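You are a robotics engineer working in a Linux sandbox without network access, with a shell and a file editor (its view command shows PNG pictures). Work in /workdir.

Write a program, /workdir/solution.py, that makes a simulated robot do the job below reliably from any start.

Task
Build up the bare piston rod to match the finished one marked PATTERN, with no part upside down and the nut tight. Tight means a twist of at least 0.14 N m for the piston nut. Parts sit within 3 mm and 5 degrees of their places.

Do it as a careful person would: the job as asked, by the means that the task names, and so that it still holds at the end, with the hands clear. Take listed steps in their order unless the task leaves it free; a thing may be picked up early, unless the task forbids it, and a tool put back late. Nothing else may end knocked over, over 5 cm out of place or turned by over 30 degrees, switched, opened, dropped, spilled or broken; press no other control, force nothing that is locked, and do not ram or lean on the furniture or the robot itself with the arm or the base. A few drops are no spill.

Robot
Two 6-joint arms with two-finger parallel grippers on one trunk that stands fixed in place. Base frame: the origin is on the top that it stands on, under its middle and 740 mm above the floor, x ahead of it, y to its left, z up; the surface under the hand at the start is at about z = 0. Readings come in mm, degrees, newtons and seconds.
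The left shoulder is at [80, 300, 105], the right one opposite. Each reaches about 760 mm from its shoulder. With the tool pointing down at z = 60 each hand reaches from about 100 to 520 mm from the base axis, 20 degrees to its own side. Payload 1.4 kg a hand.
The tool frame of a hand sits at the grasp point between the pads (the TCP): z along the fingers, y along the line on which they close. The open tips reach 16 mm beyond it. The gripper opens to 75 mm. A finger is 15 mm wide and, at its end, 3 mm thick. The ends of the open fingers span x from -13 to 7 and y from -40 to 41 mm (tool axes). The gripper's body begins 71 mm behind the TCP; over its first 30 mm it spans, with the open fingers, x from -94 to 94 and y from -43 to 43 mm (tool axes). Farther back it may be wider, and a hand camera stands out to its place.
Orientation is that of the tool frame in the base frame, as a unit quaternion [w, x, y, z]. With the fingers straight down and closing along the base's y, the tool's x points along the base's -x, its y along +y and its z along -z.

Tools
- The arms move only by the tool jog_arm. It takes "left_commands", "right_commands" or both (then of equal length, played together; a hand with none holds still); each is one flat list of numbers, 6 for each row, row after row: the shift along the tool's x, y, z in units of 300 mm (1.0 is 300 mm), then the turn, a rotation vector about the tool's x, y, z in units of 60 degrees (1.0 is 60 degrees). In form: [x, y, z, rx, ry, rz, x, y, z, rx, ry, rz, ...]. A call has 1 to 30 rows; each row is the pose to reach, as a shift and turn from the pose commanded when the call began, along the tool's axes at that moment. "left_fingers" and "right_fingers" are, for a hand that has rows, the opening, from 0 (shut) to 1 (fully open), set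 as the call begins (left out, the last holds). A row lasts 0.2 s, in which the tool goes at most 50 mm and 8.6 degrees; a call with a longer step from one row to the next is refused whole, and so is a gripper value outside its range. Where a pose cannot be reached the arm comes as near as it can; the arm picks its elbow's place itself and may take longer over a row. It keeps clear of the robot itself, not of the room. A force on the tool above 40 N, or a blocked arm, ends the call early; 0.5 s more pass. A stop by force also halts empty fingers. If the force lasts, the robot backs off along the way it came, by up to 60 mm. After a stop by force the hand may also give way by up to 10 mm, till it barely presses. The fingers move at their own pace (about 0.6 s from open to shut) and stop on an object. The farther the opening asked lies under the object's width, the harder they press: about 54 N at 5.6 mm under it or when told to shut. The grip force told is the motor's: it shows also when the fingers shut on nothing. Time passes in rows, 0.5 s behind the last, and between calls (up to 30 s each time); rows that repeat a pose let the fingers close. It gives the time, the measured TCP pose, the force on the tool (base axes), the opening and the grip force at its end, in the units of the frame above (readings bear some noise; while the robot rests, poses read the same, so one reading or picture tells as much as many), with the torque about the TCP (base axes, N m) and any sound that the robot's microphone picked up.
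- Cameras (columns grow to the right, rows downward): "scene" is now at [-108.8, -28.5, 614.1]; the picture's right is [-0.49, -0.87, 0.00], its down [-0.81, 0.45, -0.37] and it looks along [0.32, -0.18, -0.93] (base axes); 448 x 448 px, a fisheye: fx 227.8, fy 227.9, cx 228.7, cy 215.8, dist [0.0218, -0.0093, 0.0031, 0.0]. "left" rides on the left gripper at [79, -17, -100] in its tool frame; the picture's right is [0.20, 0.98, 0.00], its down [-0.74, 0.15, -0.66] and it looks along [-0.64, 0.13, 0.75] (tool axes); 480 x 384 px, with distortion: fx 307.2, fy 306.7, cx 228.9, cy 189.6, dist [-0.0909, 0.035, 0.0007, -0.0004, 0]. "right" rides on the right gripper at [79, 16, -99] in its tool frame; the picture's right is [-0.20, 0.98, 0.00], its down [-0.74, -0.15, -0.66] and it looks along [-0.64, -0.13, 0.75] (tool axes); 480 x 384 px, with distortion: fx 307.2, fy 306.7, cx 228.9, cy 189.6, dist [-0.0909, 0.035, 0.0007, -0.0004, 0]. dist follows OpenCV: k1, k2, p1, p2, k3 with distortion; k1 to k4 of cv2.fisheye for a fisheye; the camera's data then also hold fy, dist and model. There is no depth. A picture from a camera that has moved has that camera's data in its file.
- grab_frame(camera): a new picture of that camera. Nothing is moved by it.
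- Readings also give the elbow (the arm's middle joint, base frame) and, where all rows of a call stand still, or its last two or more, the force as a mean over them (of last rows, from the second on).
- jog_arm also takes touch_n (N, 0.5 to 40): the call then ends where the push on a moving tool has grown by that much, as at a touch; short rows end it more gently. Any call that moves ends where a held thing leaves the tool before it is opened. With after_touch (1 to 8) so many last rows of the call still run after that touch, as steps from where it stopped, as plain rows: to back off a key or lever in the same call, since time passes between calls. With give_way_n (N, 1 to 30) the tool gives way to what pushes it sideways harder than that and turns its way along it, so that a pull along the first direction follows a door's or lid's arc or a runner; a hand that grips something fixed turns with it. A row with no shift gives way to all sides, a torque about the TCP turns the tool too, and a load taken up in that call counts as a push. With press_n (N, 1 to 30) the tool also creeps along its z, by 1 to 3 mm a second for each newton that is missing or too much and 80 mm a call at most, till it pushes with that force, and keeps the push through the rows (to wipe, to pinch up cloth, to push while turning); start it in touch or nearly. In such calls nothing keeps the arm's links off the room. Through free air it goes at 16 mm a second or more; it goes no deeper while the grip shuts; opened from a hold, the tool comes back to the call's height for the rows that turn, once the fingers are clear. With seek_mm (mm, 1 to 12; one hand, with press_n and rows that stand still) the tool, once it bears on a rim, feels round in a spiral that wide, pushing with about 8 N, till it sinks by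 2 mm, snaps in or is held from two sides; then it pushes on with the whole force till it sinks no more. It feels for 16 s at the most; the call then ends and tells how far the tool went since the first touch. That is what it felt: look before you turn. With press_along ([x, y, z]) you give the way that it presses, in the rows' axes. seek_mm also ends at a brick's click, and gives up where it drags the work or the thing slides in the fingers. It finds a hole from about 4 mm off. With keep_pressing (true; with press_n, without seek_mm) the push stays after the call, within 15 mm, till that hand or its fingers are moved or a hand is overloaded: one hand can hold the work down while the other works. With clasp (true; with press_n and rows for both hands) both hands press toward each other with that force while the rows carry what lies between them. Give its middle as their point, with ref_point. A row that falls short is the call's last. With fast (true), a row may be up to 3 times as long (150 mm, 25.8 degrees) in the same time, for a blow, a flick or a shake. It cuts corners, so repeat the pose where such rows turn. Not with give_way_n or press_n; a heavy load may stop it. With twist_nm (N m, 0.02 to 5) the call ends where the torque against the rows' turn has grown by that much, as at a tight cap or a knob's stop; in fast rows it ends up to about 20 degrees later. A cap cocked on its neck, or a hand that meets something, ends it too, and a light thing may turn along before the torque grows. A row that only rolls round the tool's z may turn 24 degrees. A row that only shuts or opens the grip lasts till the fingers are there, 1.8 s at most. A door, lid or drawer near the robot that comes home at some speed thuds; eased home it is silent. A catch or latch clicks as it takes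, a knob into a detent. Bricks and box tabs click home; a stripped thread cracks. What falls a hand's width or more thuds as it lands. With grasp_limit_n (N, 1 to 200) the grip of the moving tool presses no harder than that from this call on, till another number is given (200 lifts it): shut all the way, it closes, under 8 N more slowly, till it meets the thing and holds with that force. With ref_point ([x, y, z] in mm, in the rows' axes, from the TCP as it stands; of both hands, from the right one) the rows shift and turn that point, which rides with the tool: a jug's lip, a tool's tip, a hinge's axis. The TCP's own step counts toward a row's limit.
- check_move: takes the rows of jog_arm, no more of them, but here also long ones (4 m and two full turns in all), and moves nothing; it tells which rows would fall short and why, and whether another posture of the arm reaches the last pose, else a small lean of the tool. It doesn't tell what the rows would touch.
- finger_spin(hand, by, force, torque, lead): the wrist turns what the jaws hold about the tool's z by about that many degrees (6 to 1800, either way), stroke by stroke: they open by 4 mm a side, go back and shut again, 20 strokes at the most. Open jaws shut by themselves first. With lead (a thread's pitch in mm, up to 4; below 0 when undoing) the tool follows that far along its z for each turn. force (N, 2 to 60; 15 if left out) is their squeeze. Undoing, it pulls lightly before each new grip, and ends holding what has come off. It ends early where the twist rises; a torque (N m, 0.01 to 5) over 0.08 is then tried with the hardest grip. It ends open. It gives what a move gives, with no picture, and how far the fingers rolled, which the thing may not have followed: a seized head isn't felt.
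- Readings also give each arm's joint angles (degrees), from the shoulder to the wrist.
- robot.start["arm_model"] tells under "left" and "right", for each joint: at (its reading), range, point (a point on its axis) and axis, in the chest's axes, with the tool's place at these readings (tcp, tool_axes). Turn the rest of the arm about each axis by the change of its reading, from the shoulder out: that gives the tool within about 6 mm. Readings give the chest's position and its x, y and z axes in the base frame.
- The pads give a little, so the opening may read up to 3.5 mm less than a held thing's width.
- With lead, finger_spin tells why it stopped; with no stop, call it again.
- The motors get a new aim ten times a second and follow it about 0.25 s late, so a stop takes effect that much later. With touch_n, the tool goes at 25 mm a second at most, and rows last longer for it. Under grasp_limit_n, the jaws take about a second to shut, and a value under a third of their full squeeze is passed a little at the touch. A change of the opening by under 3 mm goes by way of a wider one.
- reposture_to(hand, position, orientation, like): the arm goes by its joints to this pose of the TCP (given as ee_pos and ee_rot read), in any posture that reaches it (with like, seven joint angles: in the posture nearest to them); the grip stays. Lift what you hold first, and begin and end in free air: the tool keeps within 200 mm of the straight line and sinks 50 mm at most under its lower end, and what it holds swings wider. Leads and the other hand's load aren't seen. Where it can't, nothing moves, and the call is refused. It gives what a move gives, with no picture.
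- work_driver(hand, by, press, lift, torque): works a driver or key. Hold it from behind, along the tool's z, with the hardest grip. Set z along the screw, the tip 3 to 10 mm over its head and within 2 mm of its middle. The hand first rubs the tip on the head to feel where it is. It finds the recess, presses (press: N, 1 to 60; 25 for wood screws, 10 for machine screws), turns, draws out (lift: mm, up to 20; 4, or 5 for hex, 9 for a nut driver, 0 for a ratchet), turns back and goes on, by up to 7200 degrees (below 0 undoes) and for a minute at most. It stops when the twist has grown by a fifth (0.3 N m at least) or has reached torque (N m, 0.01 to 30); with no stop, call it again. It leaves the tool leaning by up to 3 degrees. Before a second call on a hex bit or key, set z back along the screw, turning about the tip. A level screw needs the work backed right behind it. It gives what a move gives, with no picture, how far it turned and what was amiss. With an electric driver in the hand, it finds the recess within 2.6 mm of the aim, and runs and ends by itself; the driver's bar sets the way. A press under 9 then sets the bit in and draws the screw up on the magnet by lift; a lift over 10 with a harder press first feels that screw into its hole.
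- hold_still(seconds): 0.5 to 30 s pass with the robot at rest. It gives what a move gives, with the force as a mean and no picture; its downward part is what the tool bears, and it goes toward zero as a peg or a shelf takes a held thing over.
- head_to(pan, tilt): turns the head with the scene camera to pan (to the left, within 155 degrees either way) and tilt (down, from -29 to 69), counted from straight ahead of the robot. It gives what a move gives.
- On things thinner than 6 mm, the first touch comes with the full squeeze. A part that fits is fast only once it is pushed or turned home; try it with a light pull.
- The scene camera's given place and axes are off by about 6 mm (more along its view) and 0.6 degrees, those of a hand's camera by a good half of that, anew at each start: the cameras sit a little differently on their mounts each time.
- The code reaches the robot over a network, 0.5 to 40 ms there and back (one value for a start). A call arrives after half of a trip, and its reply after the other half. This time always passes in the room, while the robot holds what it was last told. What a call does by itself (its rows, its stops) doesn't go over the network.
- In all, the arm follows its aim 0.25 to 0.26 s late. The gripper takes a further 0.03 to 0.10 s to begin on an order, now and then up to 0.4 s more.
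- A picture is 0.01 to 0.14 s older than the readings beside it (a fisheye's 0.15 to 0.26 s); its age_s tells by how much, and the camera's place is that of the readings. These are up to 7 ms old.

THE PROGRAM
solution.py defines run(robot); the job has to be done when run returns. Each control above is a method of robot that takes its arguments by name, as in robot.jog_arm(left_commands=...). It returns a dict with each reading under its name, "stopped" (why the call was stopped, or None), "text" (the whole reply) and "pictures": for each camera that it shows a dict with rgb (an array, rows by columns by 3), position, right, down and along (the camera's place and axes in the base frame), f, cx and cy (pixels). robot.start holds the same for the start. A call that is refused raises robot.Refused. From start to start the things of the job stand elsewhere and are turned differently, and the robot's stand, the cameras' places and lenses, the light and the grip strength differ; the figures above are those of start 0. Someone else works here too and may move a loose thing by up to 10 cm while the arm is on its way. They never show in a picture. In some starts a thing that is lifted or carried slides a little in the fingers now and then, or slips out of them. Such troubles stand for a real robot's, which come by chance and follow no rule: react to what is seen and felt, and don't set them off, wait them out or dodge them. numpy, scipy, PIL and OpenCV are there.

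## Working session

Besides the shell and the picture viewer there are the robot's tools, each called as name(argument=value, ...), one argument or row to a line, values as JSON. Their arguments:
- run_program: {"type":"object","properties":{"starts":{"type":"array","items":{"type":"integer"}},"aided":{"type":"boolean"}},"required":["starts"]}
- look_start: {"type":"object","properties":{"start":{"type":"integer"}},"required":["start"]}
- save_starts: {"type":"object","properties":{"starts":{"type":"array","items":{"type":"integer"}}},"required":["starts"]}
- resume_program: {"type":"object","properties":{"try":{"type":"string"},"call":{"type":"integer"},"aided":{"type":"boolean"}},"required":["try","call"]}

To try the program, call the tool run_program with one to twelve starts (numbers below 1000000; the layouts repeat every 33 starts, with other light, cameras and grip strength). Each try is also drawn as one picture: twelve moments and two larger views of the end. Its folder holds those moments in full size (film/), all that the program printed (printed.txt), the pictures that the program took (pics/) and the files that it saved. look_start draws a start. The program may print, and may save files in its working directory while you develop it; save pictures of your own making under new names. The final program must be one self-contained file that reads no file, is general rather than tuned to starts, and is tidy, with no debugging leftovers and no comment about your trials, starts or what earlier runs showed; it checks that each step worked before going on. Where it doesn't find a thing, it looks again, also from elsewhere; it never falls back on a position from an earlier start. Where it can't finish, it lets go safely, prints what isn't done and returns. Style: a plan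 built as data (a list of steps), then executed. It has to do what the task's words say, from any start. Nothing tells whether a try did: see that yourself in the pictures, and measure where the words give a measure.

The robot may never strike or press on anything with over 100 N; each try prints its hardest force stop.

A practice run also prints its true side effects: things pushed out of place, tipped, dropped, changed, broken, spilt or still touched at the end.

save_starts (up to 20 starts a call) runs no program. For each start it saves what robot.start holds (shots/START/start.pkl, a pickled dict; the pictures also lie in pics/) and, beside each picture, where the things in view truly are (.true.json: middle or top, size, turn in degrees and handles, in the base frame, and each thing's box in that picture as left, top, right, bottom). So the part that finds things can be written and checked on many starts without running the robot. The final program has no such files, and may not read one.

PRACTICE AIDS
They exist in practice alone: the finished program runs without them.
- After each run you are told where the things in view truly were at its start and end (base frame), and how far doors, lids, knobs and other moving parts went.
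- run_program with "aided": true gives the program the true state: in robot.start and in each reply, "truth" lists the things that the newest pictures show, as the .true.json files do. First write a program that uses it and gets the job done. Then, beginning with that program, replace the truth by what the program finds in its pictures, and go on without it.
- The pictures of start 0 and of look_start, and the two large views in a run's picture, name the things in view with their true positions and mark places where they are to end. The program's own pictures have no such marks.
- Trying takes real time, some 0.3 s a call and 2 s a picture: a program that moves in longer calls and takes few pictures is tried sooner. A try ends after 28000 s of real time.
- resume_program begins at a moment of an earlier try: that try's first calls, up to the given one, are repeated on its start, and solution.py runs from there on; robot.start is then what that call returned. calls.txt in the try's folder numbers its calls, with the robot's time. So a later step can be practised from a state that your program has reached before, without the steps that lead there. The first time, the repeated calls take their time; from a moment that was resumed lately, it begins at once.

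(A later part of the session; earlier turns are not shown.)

```bash
cd /workdir && cat src/p2b_stand.py src/p2c_parts.py src/p3_arm.py
```

```text
# ------------------------------------------------------------------ the stands

COLLAR_TOP, SHOULDER, THREAD_FOOT, ROD_TOP = 52.0, 142.0, 178.0, 194.0


def plate_shape(step):
    shape = Shape(step).box(-40, 40, -50, 50, 0, 9.5)
    for x, y in itertools.product((-31, 31), (-41, 41)):
        shape.circle(5, 9.5, x, y)
    return shape


def stand_shape(step, seated=()):
    shape = plate_shape(step).box(-19, -9, -20, 20, 9.5, 41.7).box(9, 19, -20, 20, 9.5, 41.7)
    shape.solid([(-9, -15), (9, -15), (9, 15), (-9, 15)], 11, 43).solid([(-24, -7), (24, -7), (24, 7), (-24, 7)], 19, 33)
    shape.cylinder(14.8, 43.8, 51.1).cylinder(9.9, 51.1, 140).cylinder(6.5, 140, THREAD_FOOT, (False, False))
    for part in seated:
        part.added_to(shape, part.seat)
    shape.step = step / 3
    return shape.cylinder(5.6, THREAD_FOOT, ROD_TOP, (False, True), chamfer=0.5)


class TableMap:
    """A picture laid flat at some height, as colours relative to the table's wood."""

    def __init__(self, view, z, low=(-120, -660), high=(760, 600), step=2.0):
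        self.low, self.step = np.array(low, float), step
        x, y = np.meshgrid(*(np.arange(a, b, step) for a, b in zip(low, high)), indexing="ij")
        pixels = view.project(np.dstack([x, y, np.full_like(x, z)]))
        self.shown = view.shows(pixels)
        r, g, b = cv2.split(np.log(sample(view.rgb, pixels).astype(np.float32) + 8))
        layers = np.dstack([(r + g + b) / 3, r - b, g - b])
        wood = self.shown & (r - b > 0.35) & (r - g > 0.1)
        typical = np.median(layers[wood], 0) if wood.any() else np.array([4.8, 0.7, 0.4])
        self.light = layers[..., 0] - typical[0]
        self.grey = np.clip(1 - layers[..., 1] / typical[1], -1, 1) * self.shown
        self.yellow = np.clip((layers[..., 2] - typical[2] - 0.2) / 0.3, 0, 1) * self.shown

    def mean(self, layer, region, size):
        """The mean of a layer around each cell, over the offsets where region(x, y) holds."""
        offsets = np.arange(-round(size / self.step), round(size / self.step) + 1) * self.step
        kernel = region(*np.meshgrid(offsets, offsets, indexing="ij")).astype(np.float32)
        return cv2.filter2D(layer.astype(np.float32), -1, kernel / kernel.sum())

    def roundness(self, layers, radius, order=1):
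        """How well a circle around each cell follows a rise outward in the layers (order 2: a rise or a fall)."""
        offsets = np.arange(-round((radius + 4) / self.step), round((radius + 4) / self.step) + 1) * self.step
        spoke = offsets[:, None] + 1j * offsets
        kernel = np.exp(-((abs(spoke) - radius) / 1.5) ** 2)
        kernel = kernel / kernel.sum() * np.exp(1j * order * np.angle(spoke))
        slopes = [np.gradient(cv2.GaussianBlur(np.float32(layer), (0, 0), 0.7), self.step) for layer in layers]
        slopes = np.array([(gx + 1j * gy) ** order for gx, gy in slopes])
        votes = slopes.sum(0) / (abs(slopes).sum(0) + (0.02 if order == 1 else 0.015 ** 2)) * self.shown
        return sum(cv2.filter2D(np.float32(f(votes)), -1, np.float32(f(kernel))) for f in (np.real, np.imag)).clip(0)

    def peak(self, score):
        cell = np.unravel_index(score.argmax(), score.shape)
        return float(score[cell]), self.low + self.step * np.array(cell)


def patch(yaw, x0, x1, half_width):
    c, s = np.cos(np.radians(yaw)), np.sin(np.radians(yaw))
    return lambda x, y: (c * x + s * y >= x0) & (c * x + s * y <= x1) & (np.abs(c * y - s * x) <= half_width)


def find_stands(view):
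    """Rough poses of the bare stand and of the one with the yellow PATTERN sign."""
    floor, raised = TableMap(view, 10, step=3.0), TableMap(view, 26, step=3.0)
    grey = np.clip(floor.grey, 0, 0.7) / 0.7
    bare, marked = [], []
    for yaw in range(-84, 90, 6):
        plate, core, rim = patch(yaw, -37, 37, 47), patch(yaw, -26, 40, 26), patch(yaw, -54, 54, 64)
        margin = patch(yaw, -43, 43, 53)
        inside = floor.mean(grey * (floor.light < 0.1), lambda x, y: plate(x, y) & ~core(x, y), 70)
        outside = floor.mean(grey, lambda x, y: rim(x, y) & ~margin(x, y), 90)
        clevis = raised.mean(raised.yellow, patch(yaw, -22, 22, 20), 35)
        sign = raised.mean(raised.yellow, patch(yaw, -58, -36, 46), 80)
        bare.append((*floor.peak((inside - outside) * np.minimum(clevis / 0.15, 1) - sign), yaw))
        marked.append((*floor.peak(sign * np.minimum(inside / 0.2, 1) + 0.3 * (inside - outside)), yaw))
    found = [max(candidates, key=lambda c: c[0]) for candidates in (bare, marked)]
    if min(score for score, _, _ in found) < 0.45:
        raise Trouble("the two stands are not both in view")
    return [shift(*place) @ turn("z", yaw) for _, place, yaw in found]


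# ------------------------------------------------------------------- the parts

class Part:
    """A part with a bore. Its frame lies in its middle, with z up as it sits on the rod."""

    def __init__(self, name, steps, bore, mouth, foot, pinch, flats=False, lines=(), chamfer=0.4):
        """`steps` are (radius, height) from below; `foot` is the height of its lower face on the rod."""
        self.name, self.flats, self.pinch, self.chamfer = name, flats, pinch, chamfer
        self.height = sum(height for _, height in steps)
        self.radius = max(radius for radius, _ in steps)
        self.width = 2 * steps[-1][0] * (np.cos(np.pi / 6) if flats else 1)
        self.hole = (bore + mouth) / 2
        self.seat = foot + self.height / 2
        levels = np.cumsum([0] + [height for _, height in steps]) - self.height / 2
        self.steps = [(radius, z0, z1) for (radius, _), z0, z1 in zip(steps, levels, levels[1:])]
        self.shape = self.added_to(Shape(1.2 if flats else 2), 0).bored(bore, mouth, self.height / 2)
        for radius, z in lines:
            self.shape.circle(radius, z)

    def added_to(self, shape, z):
        for index, (radius, z0, z1) in enumerate(self.steps):
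            if self.flats:
                shape.prism(polygon(radius - self.chamfer, 6), z + z0, z + z1)
            else:
                shape.cylinder(radius, z + z0, z + z1, (index == 0, True), chamfer=self.chamfer)
        return shape

    def block(self, pose):
        lean = np.hypot(*pose[:2, 2])
        half = lean * self.height / 2 * (lean > 0.3)
        along = shift(*pose[:3, 3]) @ turn("z", heading(pose[:, [2]]))
        return block(along, half=(half, 0), radius=self.radius, z=(0, 2 * pose[2, 3]))

    def balls(self):
        """Balls that cover the part, in its own frame."""
        size = min(6.0, self.height / 2)
        rim = polygon(self.radius - size * 0.8, 4 + int(self.radius / 4))
        return np.array([(x, y, z, size * 1.2) for x, y in rim for z in {size - self.height / 2, self.height / 2 - size}])


GLAND = Part("gland", [(27, 14), (23, 22)], 10.2, 11.6, foot=52, pinch=(10, 3), lines=[(14, -18)])
TUBE = Part("stop tube", [(17, 30)], 10.4, 10.4, foot=88, pinch=(6.5, 2), chamfer=0)
PISTON = Part("piston", [(23, 26)], 6.8, 8.0, foot=142, pinch=(7, 2), lines=[(23, -4), (23, 4)])
RING = Part("cushion ring", [(13, 12)], 6.8, 7.4, foot=168, pinch=(5, 10))
NUT = Part("nut", [(10.95, 18)], 6.0, 6.7, foot=180, pinch=(6, 7), flats=True)
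PARTS = (GLAND, TUBE, PISTON, RING, NUT)


def sightings(view):
    """Where a picture seems to show parts standing on the table: (score, part, top's middle), best first."""
    corners = view.at_height(np.array([[0, 0], [0, 1], [1, 0], [1, 1]]) * view.size, 0)[:, :2]
    low, high = np.array([(-120, -720), (680, 520)])
    if not view.fisheye:
        low, high = np.maximum(low, corners.min(0) - 40), np.minimum(high, corners.max(0) + 40)
    found = []
    for part in PARTS if np.all(high - low > 80) else ():
        table = TableMap(view, part.height, low, high)
        radius = part.radius * (0.94 if part.flats else 1)
        hole = table.roundness([table.light], part.hole + 1.5 * (part is GLAND))
        if part is RING:
            face = table.mean(table.grey * (table.light < 0.3), lambda x, y: np.abs(np.hypot(x, y) - 10) < 2, radius)
            score = np.cbrt(table.roundness([table.light, table.grey], radius, 2) * hole ** 2) * np.clip(1.5 - face / 0.3, 0, 1)
        else:
            score = np.sqrt(table.roundness([-table.grey], radius) * hole)
        for cell in np.argwhere((score == cv2.dilate(score, np.ones((11, 11)))) & (score > 0.42)):
            found.append((float(score[tuple(cell)]), part, np.r_[table.low + table.step * cell, part.height]))
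    return sorted(found, key=lambda sighting: -sighting[0])


def standing(view, part, top, screens=()):
    """The best fit of a part that stands on the table with its top about there."""
    pose = shift(*top[:2], part.height / 2)
    starts = [pose @ turn("z", a) for a in (0, 20, 40)] if part.flats else [pose]
    if part is GLAND:
        starts.append(pose @ turn("x", 180))
    spread = (5, 5, 2, 0.4, 0.4, 15 if part.flats else 0.01)
    return max((fit_edges([view], part.shape, start, spread, (3, 2, 1.5, 1.5), screens) for start in starts),
               key=lambda fit: fit.quality)


# ---------------------------------------------------------------- kinematics

UPPER_ARM, FOREARM, WRIST, ELBOW_BEND = 264.0, 252.2, 74.0, 13.77
WRIST_TO_TCP = (44.0, 0.0, 166.4)
FINGER_TIP = 16.0
FULL_OPENING = 75.0
FINGER_HULL = np.array([(1, 0, 18), (-6, 0, 18), (1, 3, 18), (-6, 3, 18), (5, 25, -52), (7, 25, -64), (7, 0, -60),
                        (-95, 0, -70), (-95, 15, -70)], float)
RACK_HULL = np.array(list(itertools.product((-100, 9), (-65, 65), (-70, -85))), float)
SOFTNESS = np.array([0, 0.02, 0.02, 0.2, 0.42, 1.07])


def link_frames(sign, q):
    """Upper arm, forearm, wrist and tool for joint angles (..., 6); sign is 1 on the left."""
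    q = np.moveaxis(np.asarray(q, float), -1, 0)
    upper = shift(60, 300 * sign, 105) @ turn("z", -sign * q[0]) @ shift(x=20) @ turn("y", q[1])
    fore = upper @ shift(z=UPPER_ARM) @ turn("y", q[2] - ELBOW_BEND)
    wrist = fore @ shift(z=FOREARM) @ turn("y", q[3] + ELBOW_BEND) @ shift(z=WRIST)
    tool = wrist @ turn("x", -sign * (q[4] - 90)) @ turn("z", -sign * q[5]) @ shift(*WRIST_TO_TCP)
    return upper, fore, wrist, tool


def joint_angles(sign, T):
    """The inverse of link_frames' tool pose; NaN where it is too far."""
    w = T[..., :3, 3] - T[..., :3, :3] @ WRIST_TO_TCP - [60, 300 * sign, 105]
    base = np.arctan2(w[..., 1], w[..., 0])
    R = turn("z", -np.degrees(base)) @ T
    lean = (np.arctan2(R[..., 0, 2], R[..., 2, 2]) + 0.8) % (2 * np.pi) - 0.8
    out = np.hypot(w[..., 0], w[..., 1]) - 20 - WRIST * np.sin(lean)
    high = w[..., 2] - WRIST * np.cos(lean)
    cos = (out ** 2 + high ** 2 - UPPER_ARM ** 2 - FOREARM ** 2) / (2 * UPPER_ARM * FOREARM)
    bend = np.arccos(np.where(np.abs(cos) < 0.96, cos, np.nan))
    shoulder = np.arctan2(out, high) - np.arctan2(FOREARM * np.sin(bend), UPPER_ARM + FOREARM * np.cos(bend))
    q = np.stack([-sign * base, shoulder, bend, lean - shoulder - bend,
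                  sign * np.arcsin(np.clip(R[..., 1, 2], -1, 1)), -sign * np.arctan2(R[..., 1, 0], R[..., 1, 1])], -1)
    return np.degrees(q) + [0, 0, ELBOW_BEND, -ELBOW_BEND, 90, 0]


def sag(sign, q):
    """The degrees by which the hand's weight bends each joint."""
    heights = (link_frames(sign, q[..., None, :] + np.eye(7, 6))[3] @ [-26, -2 * sign, -94, 1])[..., 2]
    return SOFTNESS * (heights[..., 6:] - heights[..., :6])


def hand_balls(sign, gap):
    """Balls (x, y, z, radius) that cover a hand, in its tool frame."""
    finger = [(0, 1, 12, 4), (-2, 2, 4, 6), (-6, 3, -6, 9), (-5, 5, -22, 11), (-22, 4, -20, 10), (-6, 9, -42, 13),
              (-26, 8, -40, 12), (-44, 7, -40, 11), (-64, 8, -52, 11)]
    balls = [(x, s * (gap / 2 + y), z, r) for x, y, z, r in finger for s in (-1, 1)]
    balls += [(x, y, -77, 14) for x in (-7, -27, -47, -67, -87) for y in (-44, -22, 0, 22, 44)]
    balls += [(-44, 0, z, 32) for z in (-105, -140, -175)] + [(-90, 0, -97, 16)]
    balls += [(x, -sign * x / 5, -124 + x / 10, 9) for x in (0, 20, 40, 60)] + [(83, -17 * sign, -111, 21)]
    return np.array(balls, float)


def arm_balls(sign, q, gap, load=()):
    """Centres (..., n, 3) and radii of the balls on an arm; the upper arm's come first."""
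    upper = [(0, 0, z, 40) for z in (50, 100, 150, 200)] + [(0, 0, UPPER_ARM, 58)]
    fore = [(-55, 0, z, 36) for z in (60, 110, 160)] + [(-35, 0, 210, 36), (0, 0, FOREARM, 42)]
    wrist = [(-72, 0, 5, 42), (-30, 0, -35, 36)]
    hand = np.vstack([hand_balls(sign, gap), np.reshape(load, (-1, 4))])
    groups = [np.array(g, float) for g in (upper, fore, wrist, hand)]
    centres = [g[:, :3] @ np.swapaxes(T[..., :3, :3], -1, -2) + T[..., None, :3, 3]
               for g, T in zip(groups, link_frames(sign, q))]
    return np.concatenate(centres, -2), np.concatenate([g[:, 3] for g in groups])
```

```bash
cd /workdir && cat src/p4_motion.py src/p5_survey.py
```

```text
# ------------------------------------------------------------ room and motion

MM_PER_DEGREE = np.array([6.5, 6.5, 5.0, 4.0, 3.0, 2.0])
TRANSIT_MARGIN = 28.0


def block(pose, x=0.0, half=(0, 0), radius=0.0, z=(0, 0)):
    """An upright obstacle: a rectangle, `x` ahead of `pose`, widened by `radius`."""
    return [*apply(pose, [x, 0, 0])[:2], np.radians(heading(pose)), *half, radius, *z]


def distances(blocks, centres, radii):
    """From each ball (..., n) to each block (last axis)."""
    x, y, yaw, hx, hy, radius, z0, z1 = np.transpose(blocks)
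    dx, dy, z = centres[..., :1] - x, centres[..., 1:2] - y, centres[..., 2:]
    u, v = np.abs(dx * np.cos(yaw) + dy * np.sin(yaw)) - hx, np.abs(dy * np.cos(yaw) - dx * np.sin(yaw)) - hy
    flat = np.hypot(u.clip(0), v.clip(0)) + np.maximum(u, v).clip(None, 0) - radius
    high = np.maximum(z0 - z, z - z1)
    return np.hypot(flat.clip(0), high.clip(0)) + np.maximum(flat, high).clip(None, 0) - radii[:, None]


def ball_gap(centres, radii, others, other_radii):
    apart = np.sqrt(np.maximum((centres ** 2).sum(-1)[..., None] + (others ** 2).sum(-1)[..., None, :]
                               - 2 * centres @ np.swapaxes(others, -1, -2), 0))
    return (apart - radii[:, None] - other_radii).min((-1, -2))


class Room:
    """What is known of the table: the two stands, the loose parts and those on the rod."""

    def __init__(self, stand, pattern):
        self.stand, self.pattern = stand, pattern
        self.loose = {}
        self.seated = []

    def blocks(self, without=()):
        """The obstacles; "clutter" is the layer over the table in which an unseen part may lie."""
        stand, pattern, post = self.stand, self.pattern, np.eye(4)
        found = [block(stand, half=(40, 50), z=(0, 10)), block(stand, half=(24, 20), z=(0, 44)),
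                 block(pattern, -6, (46, 52), z=(0, 36)), block(pattern, radius=27, z=(0, 90)),
                 block(pattern, radius=23, z=(0, 169)), block(pattern, radius=13, z=(0, 197)),
                 block(pattern, 455, (300, 900), z=(0, 80)), block(pattern, 540, (300, 900), z=(0, 260)),
                 block(post, radius=26, z=(0, 720)), block(post, half=(30, 30), z=(0, 45)), block(post, radius=50, z=(0, 14))]
        for y in (300, -300):
            found += [block(shift(60, y), half=(36, 100), z=(0, 20)), block(shift(60, y), radius=46, z=(0, 135))]
        if "table" not in without:
            found.append(block(post, half=(2000, 2000), z=(-500, 0 if "clutter" in without else 36)))
        if "rod" not in without:
            found += [block(stand, radius=10, z=(0, SHOULDER)), block(stand, radius=7, z=(0, ROD_TOP))]
            found += [block(stand, radius=p.radius, z=(p.seat - p.height / 2, p.seat + p.height / 2)) for p in self.seated]
        return np.array(found + [p.block(pose) for p, pose in self.loose.items() if p not in without])

    def in_sight(self, eyes, target, without=()):
        """Whether each of these places has a free line to the target."""
        line = eyes[:, None] + np.linspace(0, 0.88, 30)[:, None] * (target - eyes)[:, None]
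        return distances(self.blocks(("table", *without)), line, np.zeros(30)).min((1, 2)) > 12


class Arm:
    """One arm: what its readings truly mean, where it can go, and how it gets there."""

    def __init__(self, rig, side):
        self.rig, self.side = rig, side
        self.sign = 1 if side == "left" else -1
        self.limits = np.delete(rig.robot.start["arm_model"][side]["range"], 2, 0).T
        self.given_mount = inv(self.read_pose) @ View(rig.robot.start["pictures"][side]).given_pose
        self.mount, self.offsets = self.given_mount, np.zeros(6)
        self.rest = shift(230, self.sign * 420, 250) @ aim(self.sign * 35, 35)
        self.part, self.held = None, np.eye(4)

    def reading(self, name):
        return self.rig.state[f"{self.side}_{name}"]

    @property
    def other(self):
        return self.rig.arms[SIDES[1 - SIDES.index(self.side)]]

    @property
    def gap(self):
        return self.reading("finger_gap")

    @property
    def read_pose(self):
        T = shift(*self.reading("ee_pos"))
        T[:3, :3] = Rotation.from_quat(np.roll(self.reading("ee_rot"), -1)).as_matrix()
        return T

    @property
    def read_joints(self):
        return np.delete(self.reading("joint angles"), 2)

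    @property
    def joints(self):
        return self.read_joints + self.offsets + sag(self.sign, self.read_joints)

    @property
    def pose(self):
        return self.tool_at(self.joints) @ inv(self.tool_at(self.read_joints)) @ self.read_pose

    @property
    def load(self):
        """The held part's balls in the tool frame."""
        if self.part is None:
            return ()
        balls = self.part.balls()
        return np.c_[apply(self.held, balls[:, :3]), balls[:, 3]]

    def tool_at(self, q):
        return link_frames(self.sign, q)[3]

    def joints_for(self, poses):
        return joint_angles(self.sign, poses)

    def slack(self, q):
        """Degrees left before the nearest joint stop; negative where the pose is out of reach."""
        q = q - self.offsets
        return np.nan_to_num(np.minimum(q - self.limits[0], self.limits[1] - q), nan=-90).min(-1)

    def clearance(self, q, gap=None, without=(), loaded=True, other=None):
        """The least distance between this arm, at joint angles (n, 6), and anything else."""
        centres, radii = arm_balls(self.sign, np.nan_to_num(q), self.gap if gap is None else gap, self.load if loaded else ())
        least = distances(self.rig.room.blocks(without), centres[:, 5:], radii[5:]).min((1, 2))
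        least = np.minimum(least, ball_gap(centres[:, 12:], radii[12:], centres[:, :4], radii[:4]) + 5)
        if "other arm" not in without:
            arm = self.other
            balls = arm_balls(arm.sign, arm.joints, arm.gap, arm.load) if other is None else arm_balls(arm.sign, other, 75)
            least = np.minimum(least, ball_gap(centres, radii, *balls))
        return least

    def comfort(self, ways, gap, without=()):
        """Rates ways (n, steps, 4, 4) by their joint slack and clearance, the other arm resting; negative: no go."""
        q = self.joints_for(ways)
        slack = np.where(np.abs(np.diff(q, axis=1)).max((1, 2), initial=0) < 100, self.slack(q).min(1), -90)
        rating = np.minimum(slack - 1.5, 0)
        free = np.flatnonzero(slack > 1.5)
        if len(free):
            room = self.clearance(q[free].reshape(-1, 6), gap, without, False, self.joints_for_rest_of_other())
            room = room.reshape(len(free), -1).min(1) - 3
            rating[free] = np.where(room > 0, 2 / (1 / np.minimum(slack[free] - 1.5, 15) + 1 / room.clip(1e-6, 20)), room)
        return rating

    def joints_for_rest_of_other(self):
        return self.other.joints_for(self.other.rest)

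    def route(self, goal):
        """Joint angles to pass on the way to `goal`: the shortest way that keeps well clear."""
        start, rng = self.joints, self.rig.rng
        floor = min(*self.clearance(np.array([start, goal])), 12.0) - 2
        for count in (130, 260, 400):
            along = rng.random((4 * count, 1)).clip(0.25, 0.75) * 2 - 0.5
            scatter = rng.normal(size=(4 * count, 6)) * rng.uniform(10, 1.3 * count, (4 * count, 1)) / MM_PER_DEGREE
            nodes = start + along * (goal - start) + scatter
            nodes = nodes[self.slack(nodes) > 3]
            room = self.clearance(nodes)
            nodes = nodes[room > floor + 4][np.argsort(-np.minimum(room[room > floor + 4], TRANSIT_MARGIN), kind="stable")]
            way = self.way_through(np.vstack([start, goal, rng.permutation(nodes[:2 * count])[:count]]), floor)
            if way is not None:
                return way
        raise Trouble(f"the {self.side} arm finds no clear way")

    def way_through(self, nodes, floor):
        """The cheapest way from the first node to the second; legs are tested only when they come in question."""
        lengths = np.linalg.norm((nodes[:, None] - nodes) * MM_PER_DEGREE, axis=2)
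        costs, tested, best = lengths + 40, set(), (1e6, None)
        for _ in range(250):
            total, before = dijkstra(costs, indices=0, return_predecessors=True)
            if total[1] * 1.05 > best[0]:
                break
            way = [1]
            while way[0] != 0:
                way.insert(0, before[way[0]])
            for i, j in set(zip(way, way[1:])) - tested:
                room = self.clearance(np.linspace(nodes[i], nodes[j], 3 + int(lengths[i, j] / 14)))
                pinch = np.mean((1 - room / TRANSIT_MARGIN).clip(0) ** 2)
                costs[i, j] = costs[j, i] = costs[i, j] + 12 * pinch * lengths[i, j] + 1e7 * (room.min() < floor)
                tested |= {(i, j), (j, i)}
            best = min(best, (costs[way[:-1], way[1:]].sum(), nodes[way[1:]]), key=lambda option: option[0])
        return best[1]

    def jog(self, poses, fingers=None, **options):
        """Run through true poses, one for each row; gives the reason if the robot stopped early."""
        q = self.joints_for(np.asarray(poses))
        if np.isnan(q).any():
            raise Trouble(f"the {self.side} hand cannot reach that far")
        read = self.tool_at(q - self.offsets - sag(self.sign, q - self.offsets))
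        for first in range(0, len(read), 30):
            rows = to_vector(inv(self.read_pose) @ read[first:first + 30]) / [300, 300, 300, 60, 60, 60]
            if self.send(rows, fingers, **options):
                break
        return self.rig.state["stopped"]

    def send(self, rows, fingers=None, **options):
        options[f"{self.side}_commands"] = np.ravel(rows).tolist()
        if fingers is not None:
            options[f"{self.side}_fingers"] = float(np.clip(fingers / FULL_OPENING, 0, 1))
        return self.rig.call("jog_arm", **options)["stopped"]

    def glide(self, pose, step=8.0):
        """Go to a pose in a straight line."""
        stopped = self.jog(line_of(self.pose, pose, step))
        if stopped:
            raise Trouble(f"the {self.side} arm was stopped: {stopped}")

    def settle(self, pose, within=0.8, tries=5):
        """Go to a pose and take out what the soft joints leave over."""
        for _ in range(tries):
            self.glide(pose)
            miss = to_vector(inv(pose) @ self.pose)
            if max(np.linalg.norm(miss[:3]), np.linalg.norm(miss[3:])) < within:
                break

    def travel(self, pose, fingers=None):
        """Go to a pose by a clear way."""
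        goal = self.joints_for(pose)
        if self.slack(goal) < 0:
            raise Trouble(f"the {self.side} hand cannot reach that pose")
        if fingers is not None and abs(fingers - self.gap) > 3:
            self.set_fingers(fingers)
        pace = 42.0 if self.part is None else 30.0
        way, here = [], self.joints
        for there in self.route(goal):
            fine = self.tool_at(np.linspace(here, there, 21))
            steps = to_vector(inv(fine[:-1]) @ fine[1:])
            size = 20 * max(np.linalg.norm(steps[:, :3], axis=1).max() / pace, np.linalg.norm(steps[:, 3:], axis=1).max() / 7)
            speeds = np.ones(int(size) + 2)
            speeds[[0, -1]] = 0.5
            way += [here + (there - here) * share for share in np.cumsum(speeds) / speeds.sum()]
            here = there
        stopped = self.jog(self.tool_at(np.array(way)))
        if stopped:
            raise Trouble(f"the {self.side} arm was stopped on its way: {stopped}")

    def park(self):
        if np.abs(to_vector(inv(self.rest) @ self.pose)).max() > 20:
            self.travel(self.rest)

    def set_fingers(self, opening, **options):
        self.send(np.zeros((1, 6)), opening, **options)

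    def look(self):
        view = View(self.rig.picture(self.side), self.pose @ self.mount)
        hand = Shape(1)
        for body in [FINGER_HULL * [1, s, 1] + [0, s * self.gap / 2, 0] for s in (-1, 1)] + [RACK_HULL]:
            view.cover(body, self.pose, 7)
            hand.hull(body)
        view.screens.append((hand, self.pose))
        return view

    def viewpoints(self, target, distance, lowest, without=()):
        """Poses, with their joint angles, from which the camera sees the target from `lowest` degrees or higher."""
        rng, n = self.rig.rng, 3000
        poses = aim(rng.uniform(-180, 180, n), rng.uniform(-45, 60, n)) @ turn("z", rng.uniform(-25, 25, n))
        cameras = poses @ self.mount
        sight = unit(cameras[:, :3, 2] - 0.25 * cameras[:, :3, 1])
        eyes = target - sight * rng.uniform(*distance, (n, 1))
        poses[:, :3, 3] = eyes - cameras[:, :3, 3]
        q = self.joints_for(poses)
        good = np.flatnonzero((self.slack(q) > 5) & (sight[:, 2] < -np.sin(np.radians(lowest))))[:400]
        if len(good):
            good = good[(self.clearance(q[good], FULL_OPENING, other=self.joints_for_rest_of_other()) > 35)
                        & self.rig.room.in_sight(eyes[good], target, without)]
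        return poses[good], q[good]


class Rig:
    """The robot with its latest readings."""

    def __init__(self, robot):
        self.robot, self.state = robot, robot.start
        self.arms = {side: Arm(self, side) for side in SIDES}
        self.rng = np.random.default_rng(0)
        self.room = None

    def call(self, control, **arguments):
        try:
            self.state = getattr(self.robot, control)(**arguments)
        except self.robot.Refused as refusal:
            raise Trouble(f"the robot refused a move: {refusal}") from refusal
        return self.state

    def picture(self, camera):
        return self.robot.grab_frame(camera=camera)["pictures"][camera]


# ---------------------------------------------------- calibration and searching

STAND = stand_shape(3)


class Calibration:
    """The stand's place and each arm's joint offsets and camera mount that best explain all sights of the stand."""
    SPREAD = np.r_[20, 20, 3, np.tile([1.5, 0.7, 0.7, 2, 2, 3, 3, 3, 3, 0.4, 0.4, 0.4], 2)]
    FLOOR = np.diag(np.array([0.5, 0.5, 0.5, 0.1, 0.1, 0.1]) ** 2)

    def __init__(self, rig):
        self.rig, self.rough = rig, rig.room.stand
        self.values = np.zeros(len(self.SPREAD))
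        self.sights = {arm: [] for arm in rig.arms.values()}

    def unpack(self, values):
        stand = self.rough @ shift(*values[:2]) @ turn("z", values[2])
        return stand, [(arm, own[:6], arm.given_mount @ to_pose(own[6:]))
                       for arm, own in zip(self.sights, values[3:].reshape(2, 12))]

    def misfit(self, values):
        stand, arms = self.unpack(values)
        terms = [values / self.SPREAD]
        for arm, offsets, mount in arms:
            if self.sights[arm]:
                q, rounding, seen, weight = map(np.array, zip(*self.sights[arm]))
                off = to_vector(inv(arm.tool_at(q + offsets) @ rounding @ mount @ seen) @ stand)
                terms.append((weight @ off[..., None]).ravel())
        return np.concatenate(terms)

    def add(self, arm, view, fit):
        self.sights[arm].append((arm.joints - arm.offsets, inv(arm.tool_at(arm.read_joints)) @ arm.read_pose,
                                 inv(view.pose) @ fit.pose, np.linalg.cholesky(inv(fit.covariance + self.FLOOR)).T))
        self.values = least_squares(self.misfit, self.values, loss="soft_l1", f_scale=3).x
        self.rig.room.stand, arms = self.unpack(self.values)
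        for arm, offsets, mount in arms:
            arm.offsets, arm.mount = offsets, mount


def look_over_table(rig, pan=0.0):
    if abs(rig.state["head pan, tilt"][0] - pan) + abs(rig.state["head pan, tilt"][1] - 62) > 2:
        rig.call("head_to", pan=pan, tilt=62)
    return View(rig.picture("scene"))


def find_the_stands(rig):
    for pan in (0, -30, 30):
        view = look_over_table(rig, pan)
        try:
            stand, pattern = find_stands(view)
        except Trouble:
            continue
        stand = fit_edges([view], stand_shape(4), stand, (10, 10, 0.1, 0.1, 0.1, 6), (2, 1.5, 1.5)).pose
        rig.room = Room(shift(*stand[:2, 3]) @ turn("z", heading(stand)), pattern)
        rig.calibration = Calibration(rig)
        return
    raise Trouble("the rod and the PATTERN are not both in view")


def calibrate(rig, arm, count=7):
    """Look at the stand from postures that differ as much as they can."""
    arm.other.park()
    sights = rig.calibration.sights[arm]
    poses, joints = arm.viewpoints(rig.room.stand[:3, 3] + 70 * UP, (200, 300), 25, ("rod",))
    apart = 1000 - np.linalg.norm(joints - arm.joints, axis=1)
    for _ in range(min(2 * count, len(poses))):
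        choice = apart.argmax()
        apart = np.minimum(apart, np.linalg.norm((joints - joints[choice]) * [1, 1, 1, 1, 1, 0.5], axis=1))
        arm.travel(poses[choice], FULL_OPENING)
        view = arm.look()
        start = search(view, STAND, rig.room.stand, 55, (-6, -3, 0, 3, 6), (-15, 0, 15))
        fit = fit_edges([view], STAND, start, (30, 30, 30, 8, 8, 8), (5, 4, 3, 2, 1.5, 1.5))
        if fit.quality > 0.55:
            rig.calibration.add(arm, view, fit)
        if len(sights) >= count:
            return
    raise Trouble(f"the {arm.side} camera does not see the stand well")


def notice(rig, view):
    """Note the loose parts that a hand's picture shows clearly, and forget those that have gone."""
    room, eye, found = rig.room, view.pose[:3, 3], {}

    def near(point):
        return np.linalg.norm(eye - point) < 340 and unit(eye - point)[2] > 0.6

    for score, part, top in sightings(view):
        if score > 0.6 and near(top) and part not in found and part not in room.seated:
            fit = standing(view, part, top)
            if score * fit.quality > 0.36 and fit.seen > 0.8:
                found[part] = fit.pose
    for part, pose in list(room.loose.items()):
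        around = apply(shift(*pose[:3, 3]), np.c_[polygon(part.radius + 8, 8), np.zeros(8)])
        if (part not in found and near(pose[:3, 3]) and view.shows(view.project(around)).all()
                and room.in_sight(eye[None], pose[:3, 3], (part,))[0]):
            del room.loose[part]
    room.loose.update(found)
    return found


def look_at(rig, point):
    """Bring a hand's camera over a point of the table, with the arm that has the shorter way."""
    options = []
    for arm in rig.arms.values():
        if arm.part is None:
            poses, joints = arm.viewpoints(np.r_[point[:2], 15], (200, 260), 50, PARTS)
            steep = -(poses @ arm.mount)[:, 2, 2]
            cost = np.linalg.norm((joints - arm.joints) * MM_PER_DEGREE, axis=1) - 900 * steep - arm.sign * point[1]
            options += [(cost.min(), arm, poses[cost.argmin()])] if len(poses) else []
    if options:
        _, arm, pose = min(options, key=lambda option: option[0])
        arm.other.park()
        arm.travel(pose, FULL_OPENING)
        notice(rig, arm.look())


def hints(rig, missing):
    """Places where the head's camera shows something like a missing part, the likeliest first."""
    for arm in rig.arms.values():
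        arm.park()
    view, room = look_over_table(rig), rig.room
    for arm in rig.arms.values():
        centres, radii = arm_balls(arm.sign, arm.joints, arm.gap)
        view.cover_balls(centres, 0.7 * radii)
    places = []
    for score, part, top in sorted(sightings(view), key=lambda s: -s[0] - 0.15 * (s[1] in missing)):
        free = distances(room.blocks(("table", *PARTS)), top[None], np.zeros(1)).min() > 0
        known = places + [pose[:3, 3] for pose in room.loose.values()]
        if score > 0.5 and free and all(np.linalg.norm((top - place)[:2]) > 30 for place in known):
            places.append(top)
    return places[:len(missing) + 3]


def find_parts(rig, wanted=PARTS):
    """Look, first where the head's camera hints and then all over the table, till these parts are found."""
    room = rig.room

    def missing():
        return [part for part in wanted if part not in room.loose and part not in room.seated]

    if not missing():
        return
    sweep = [(x, side * y) for side in (1, -1) for y in (470, 290, 100) for x in (20, 170, 330, 480)]
    for place in hints(rig, missing()) + sweep:
        if all(np.linalg.norm(pose[:2, 3] - place[:2]) > 25 for pose in room.loose.values()):
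            look_at(rig, place)
        if not missing():
            return
    raise Trouble("not found: " + ", ".join(part.name for part in missing()))
```

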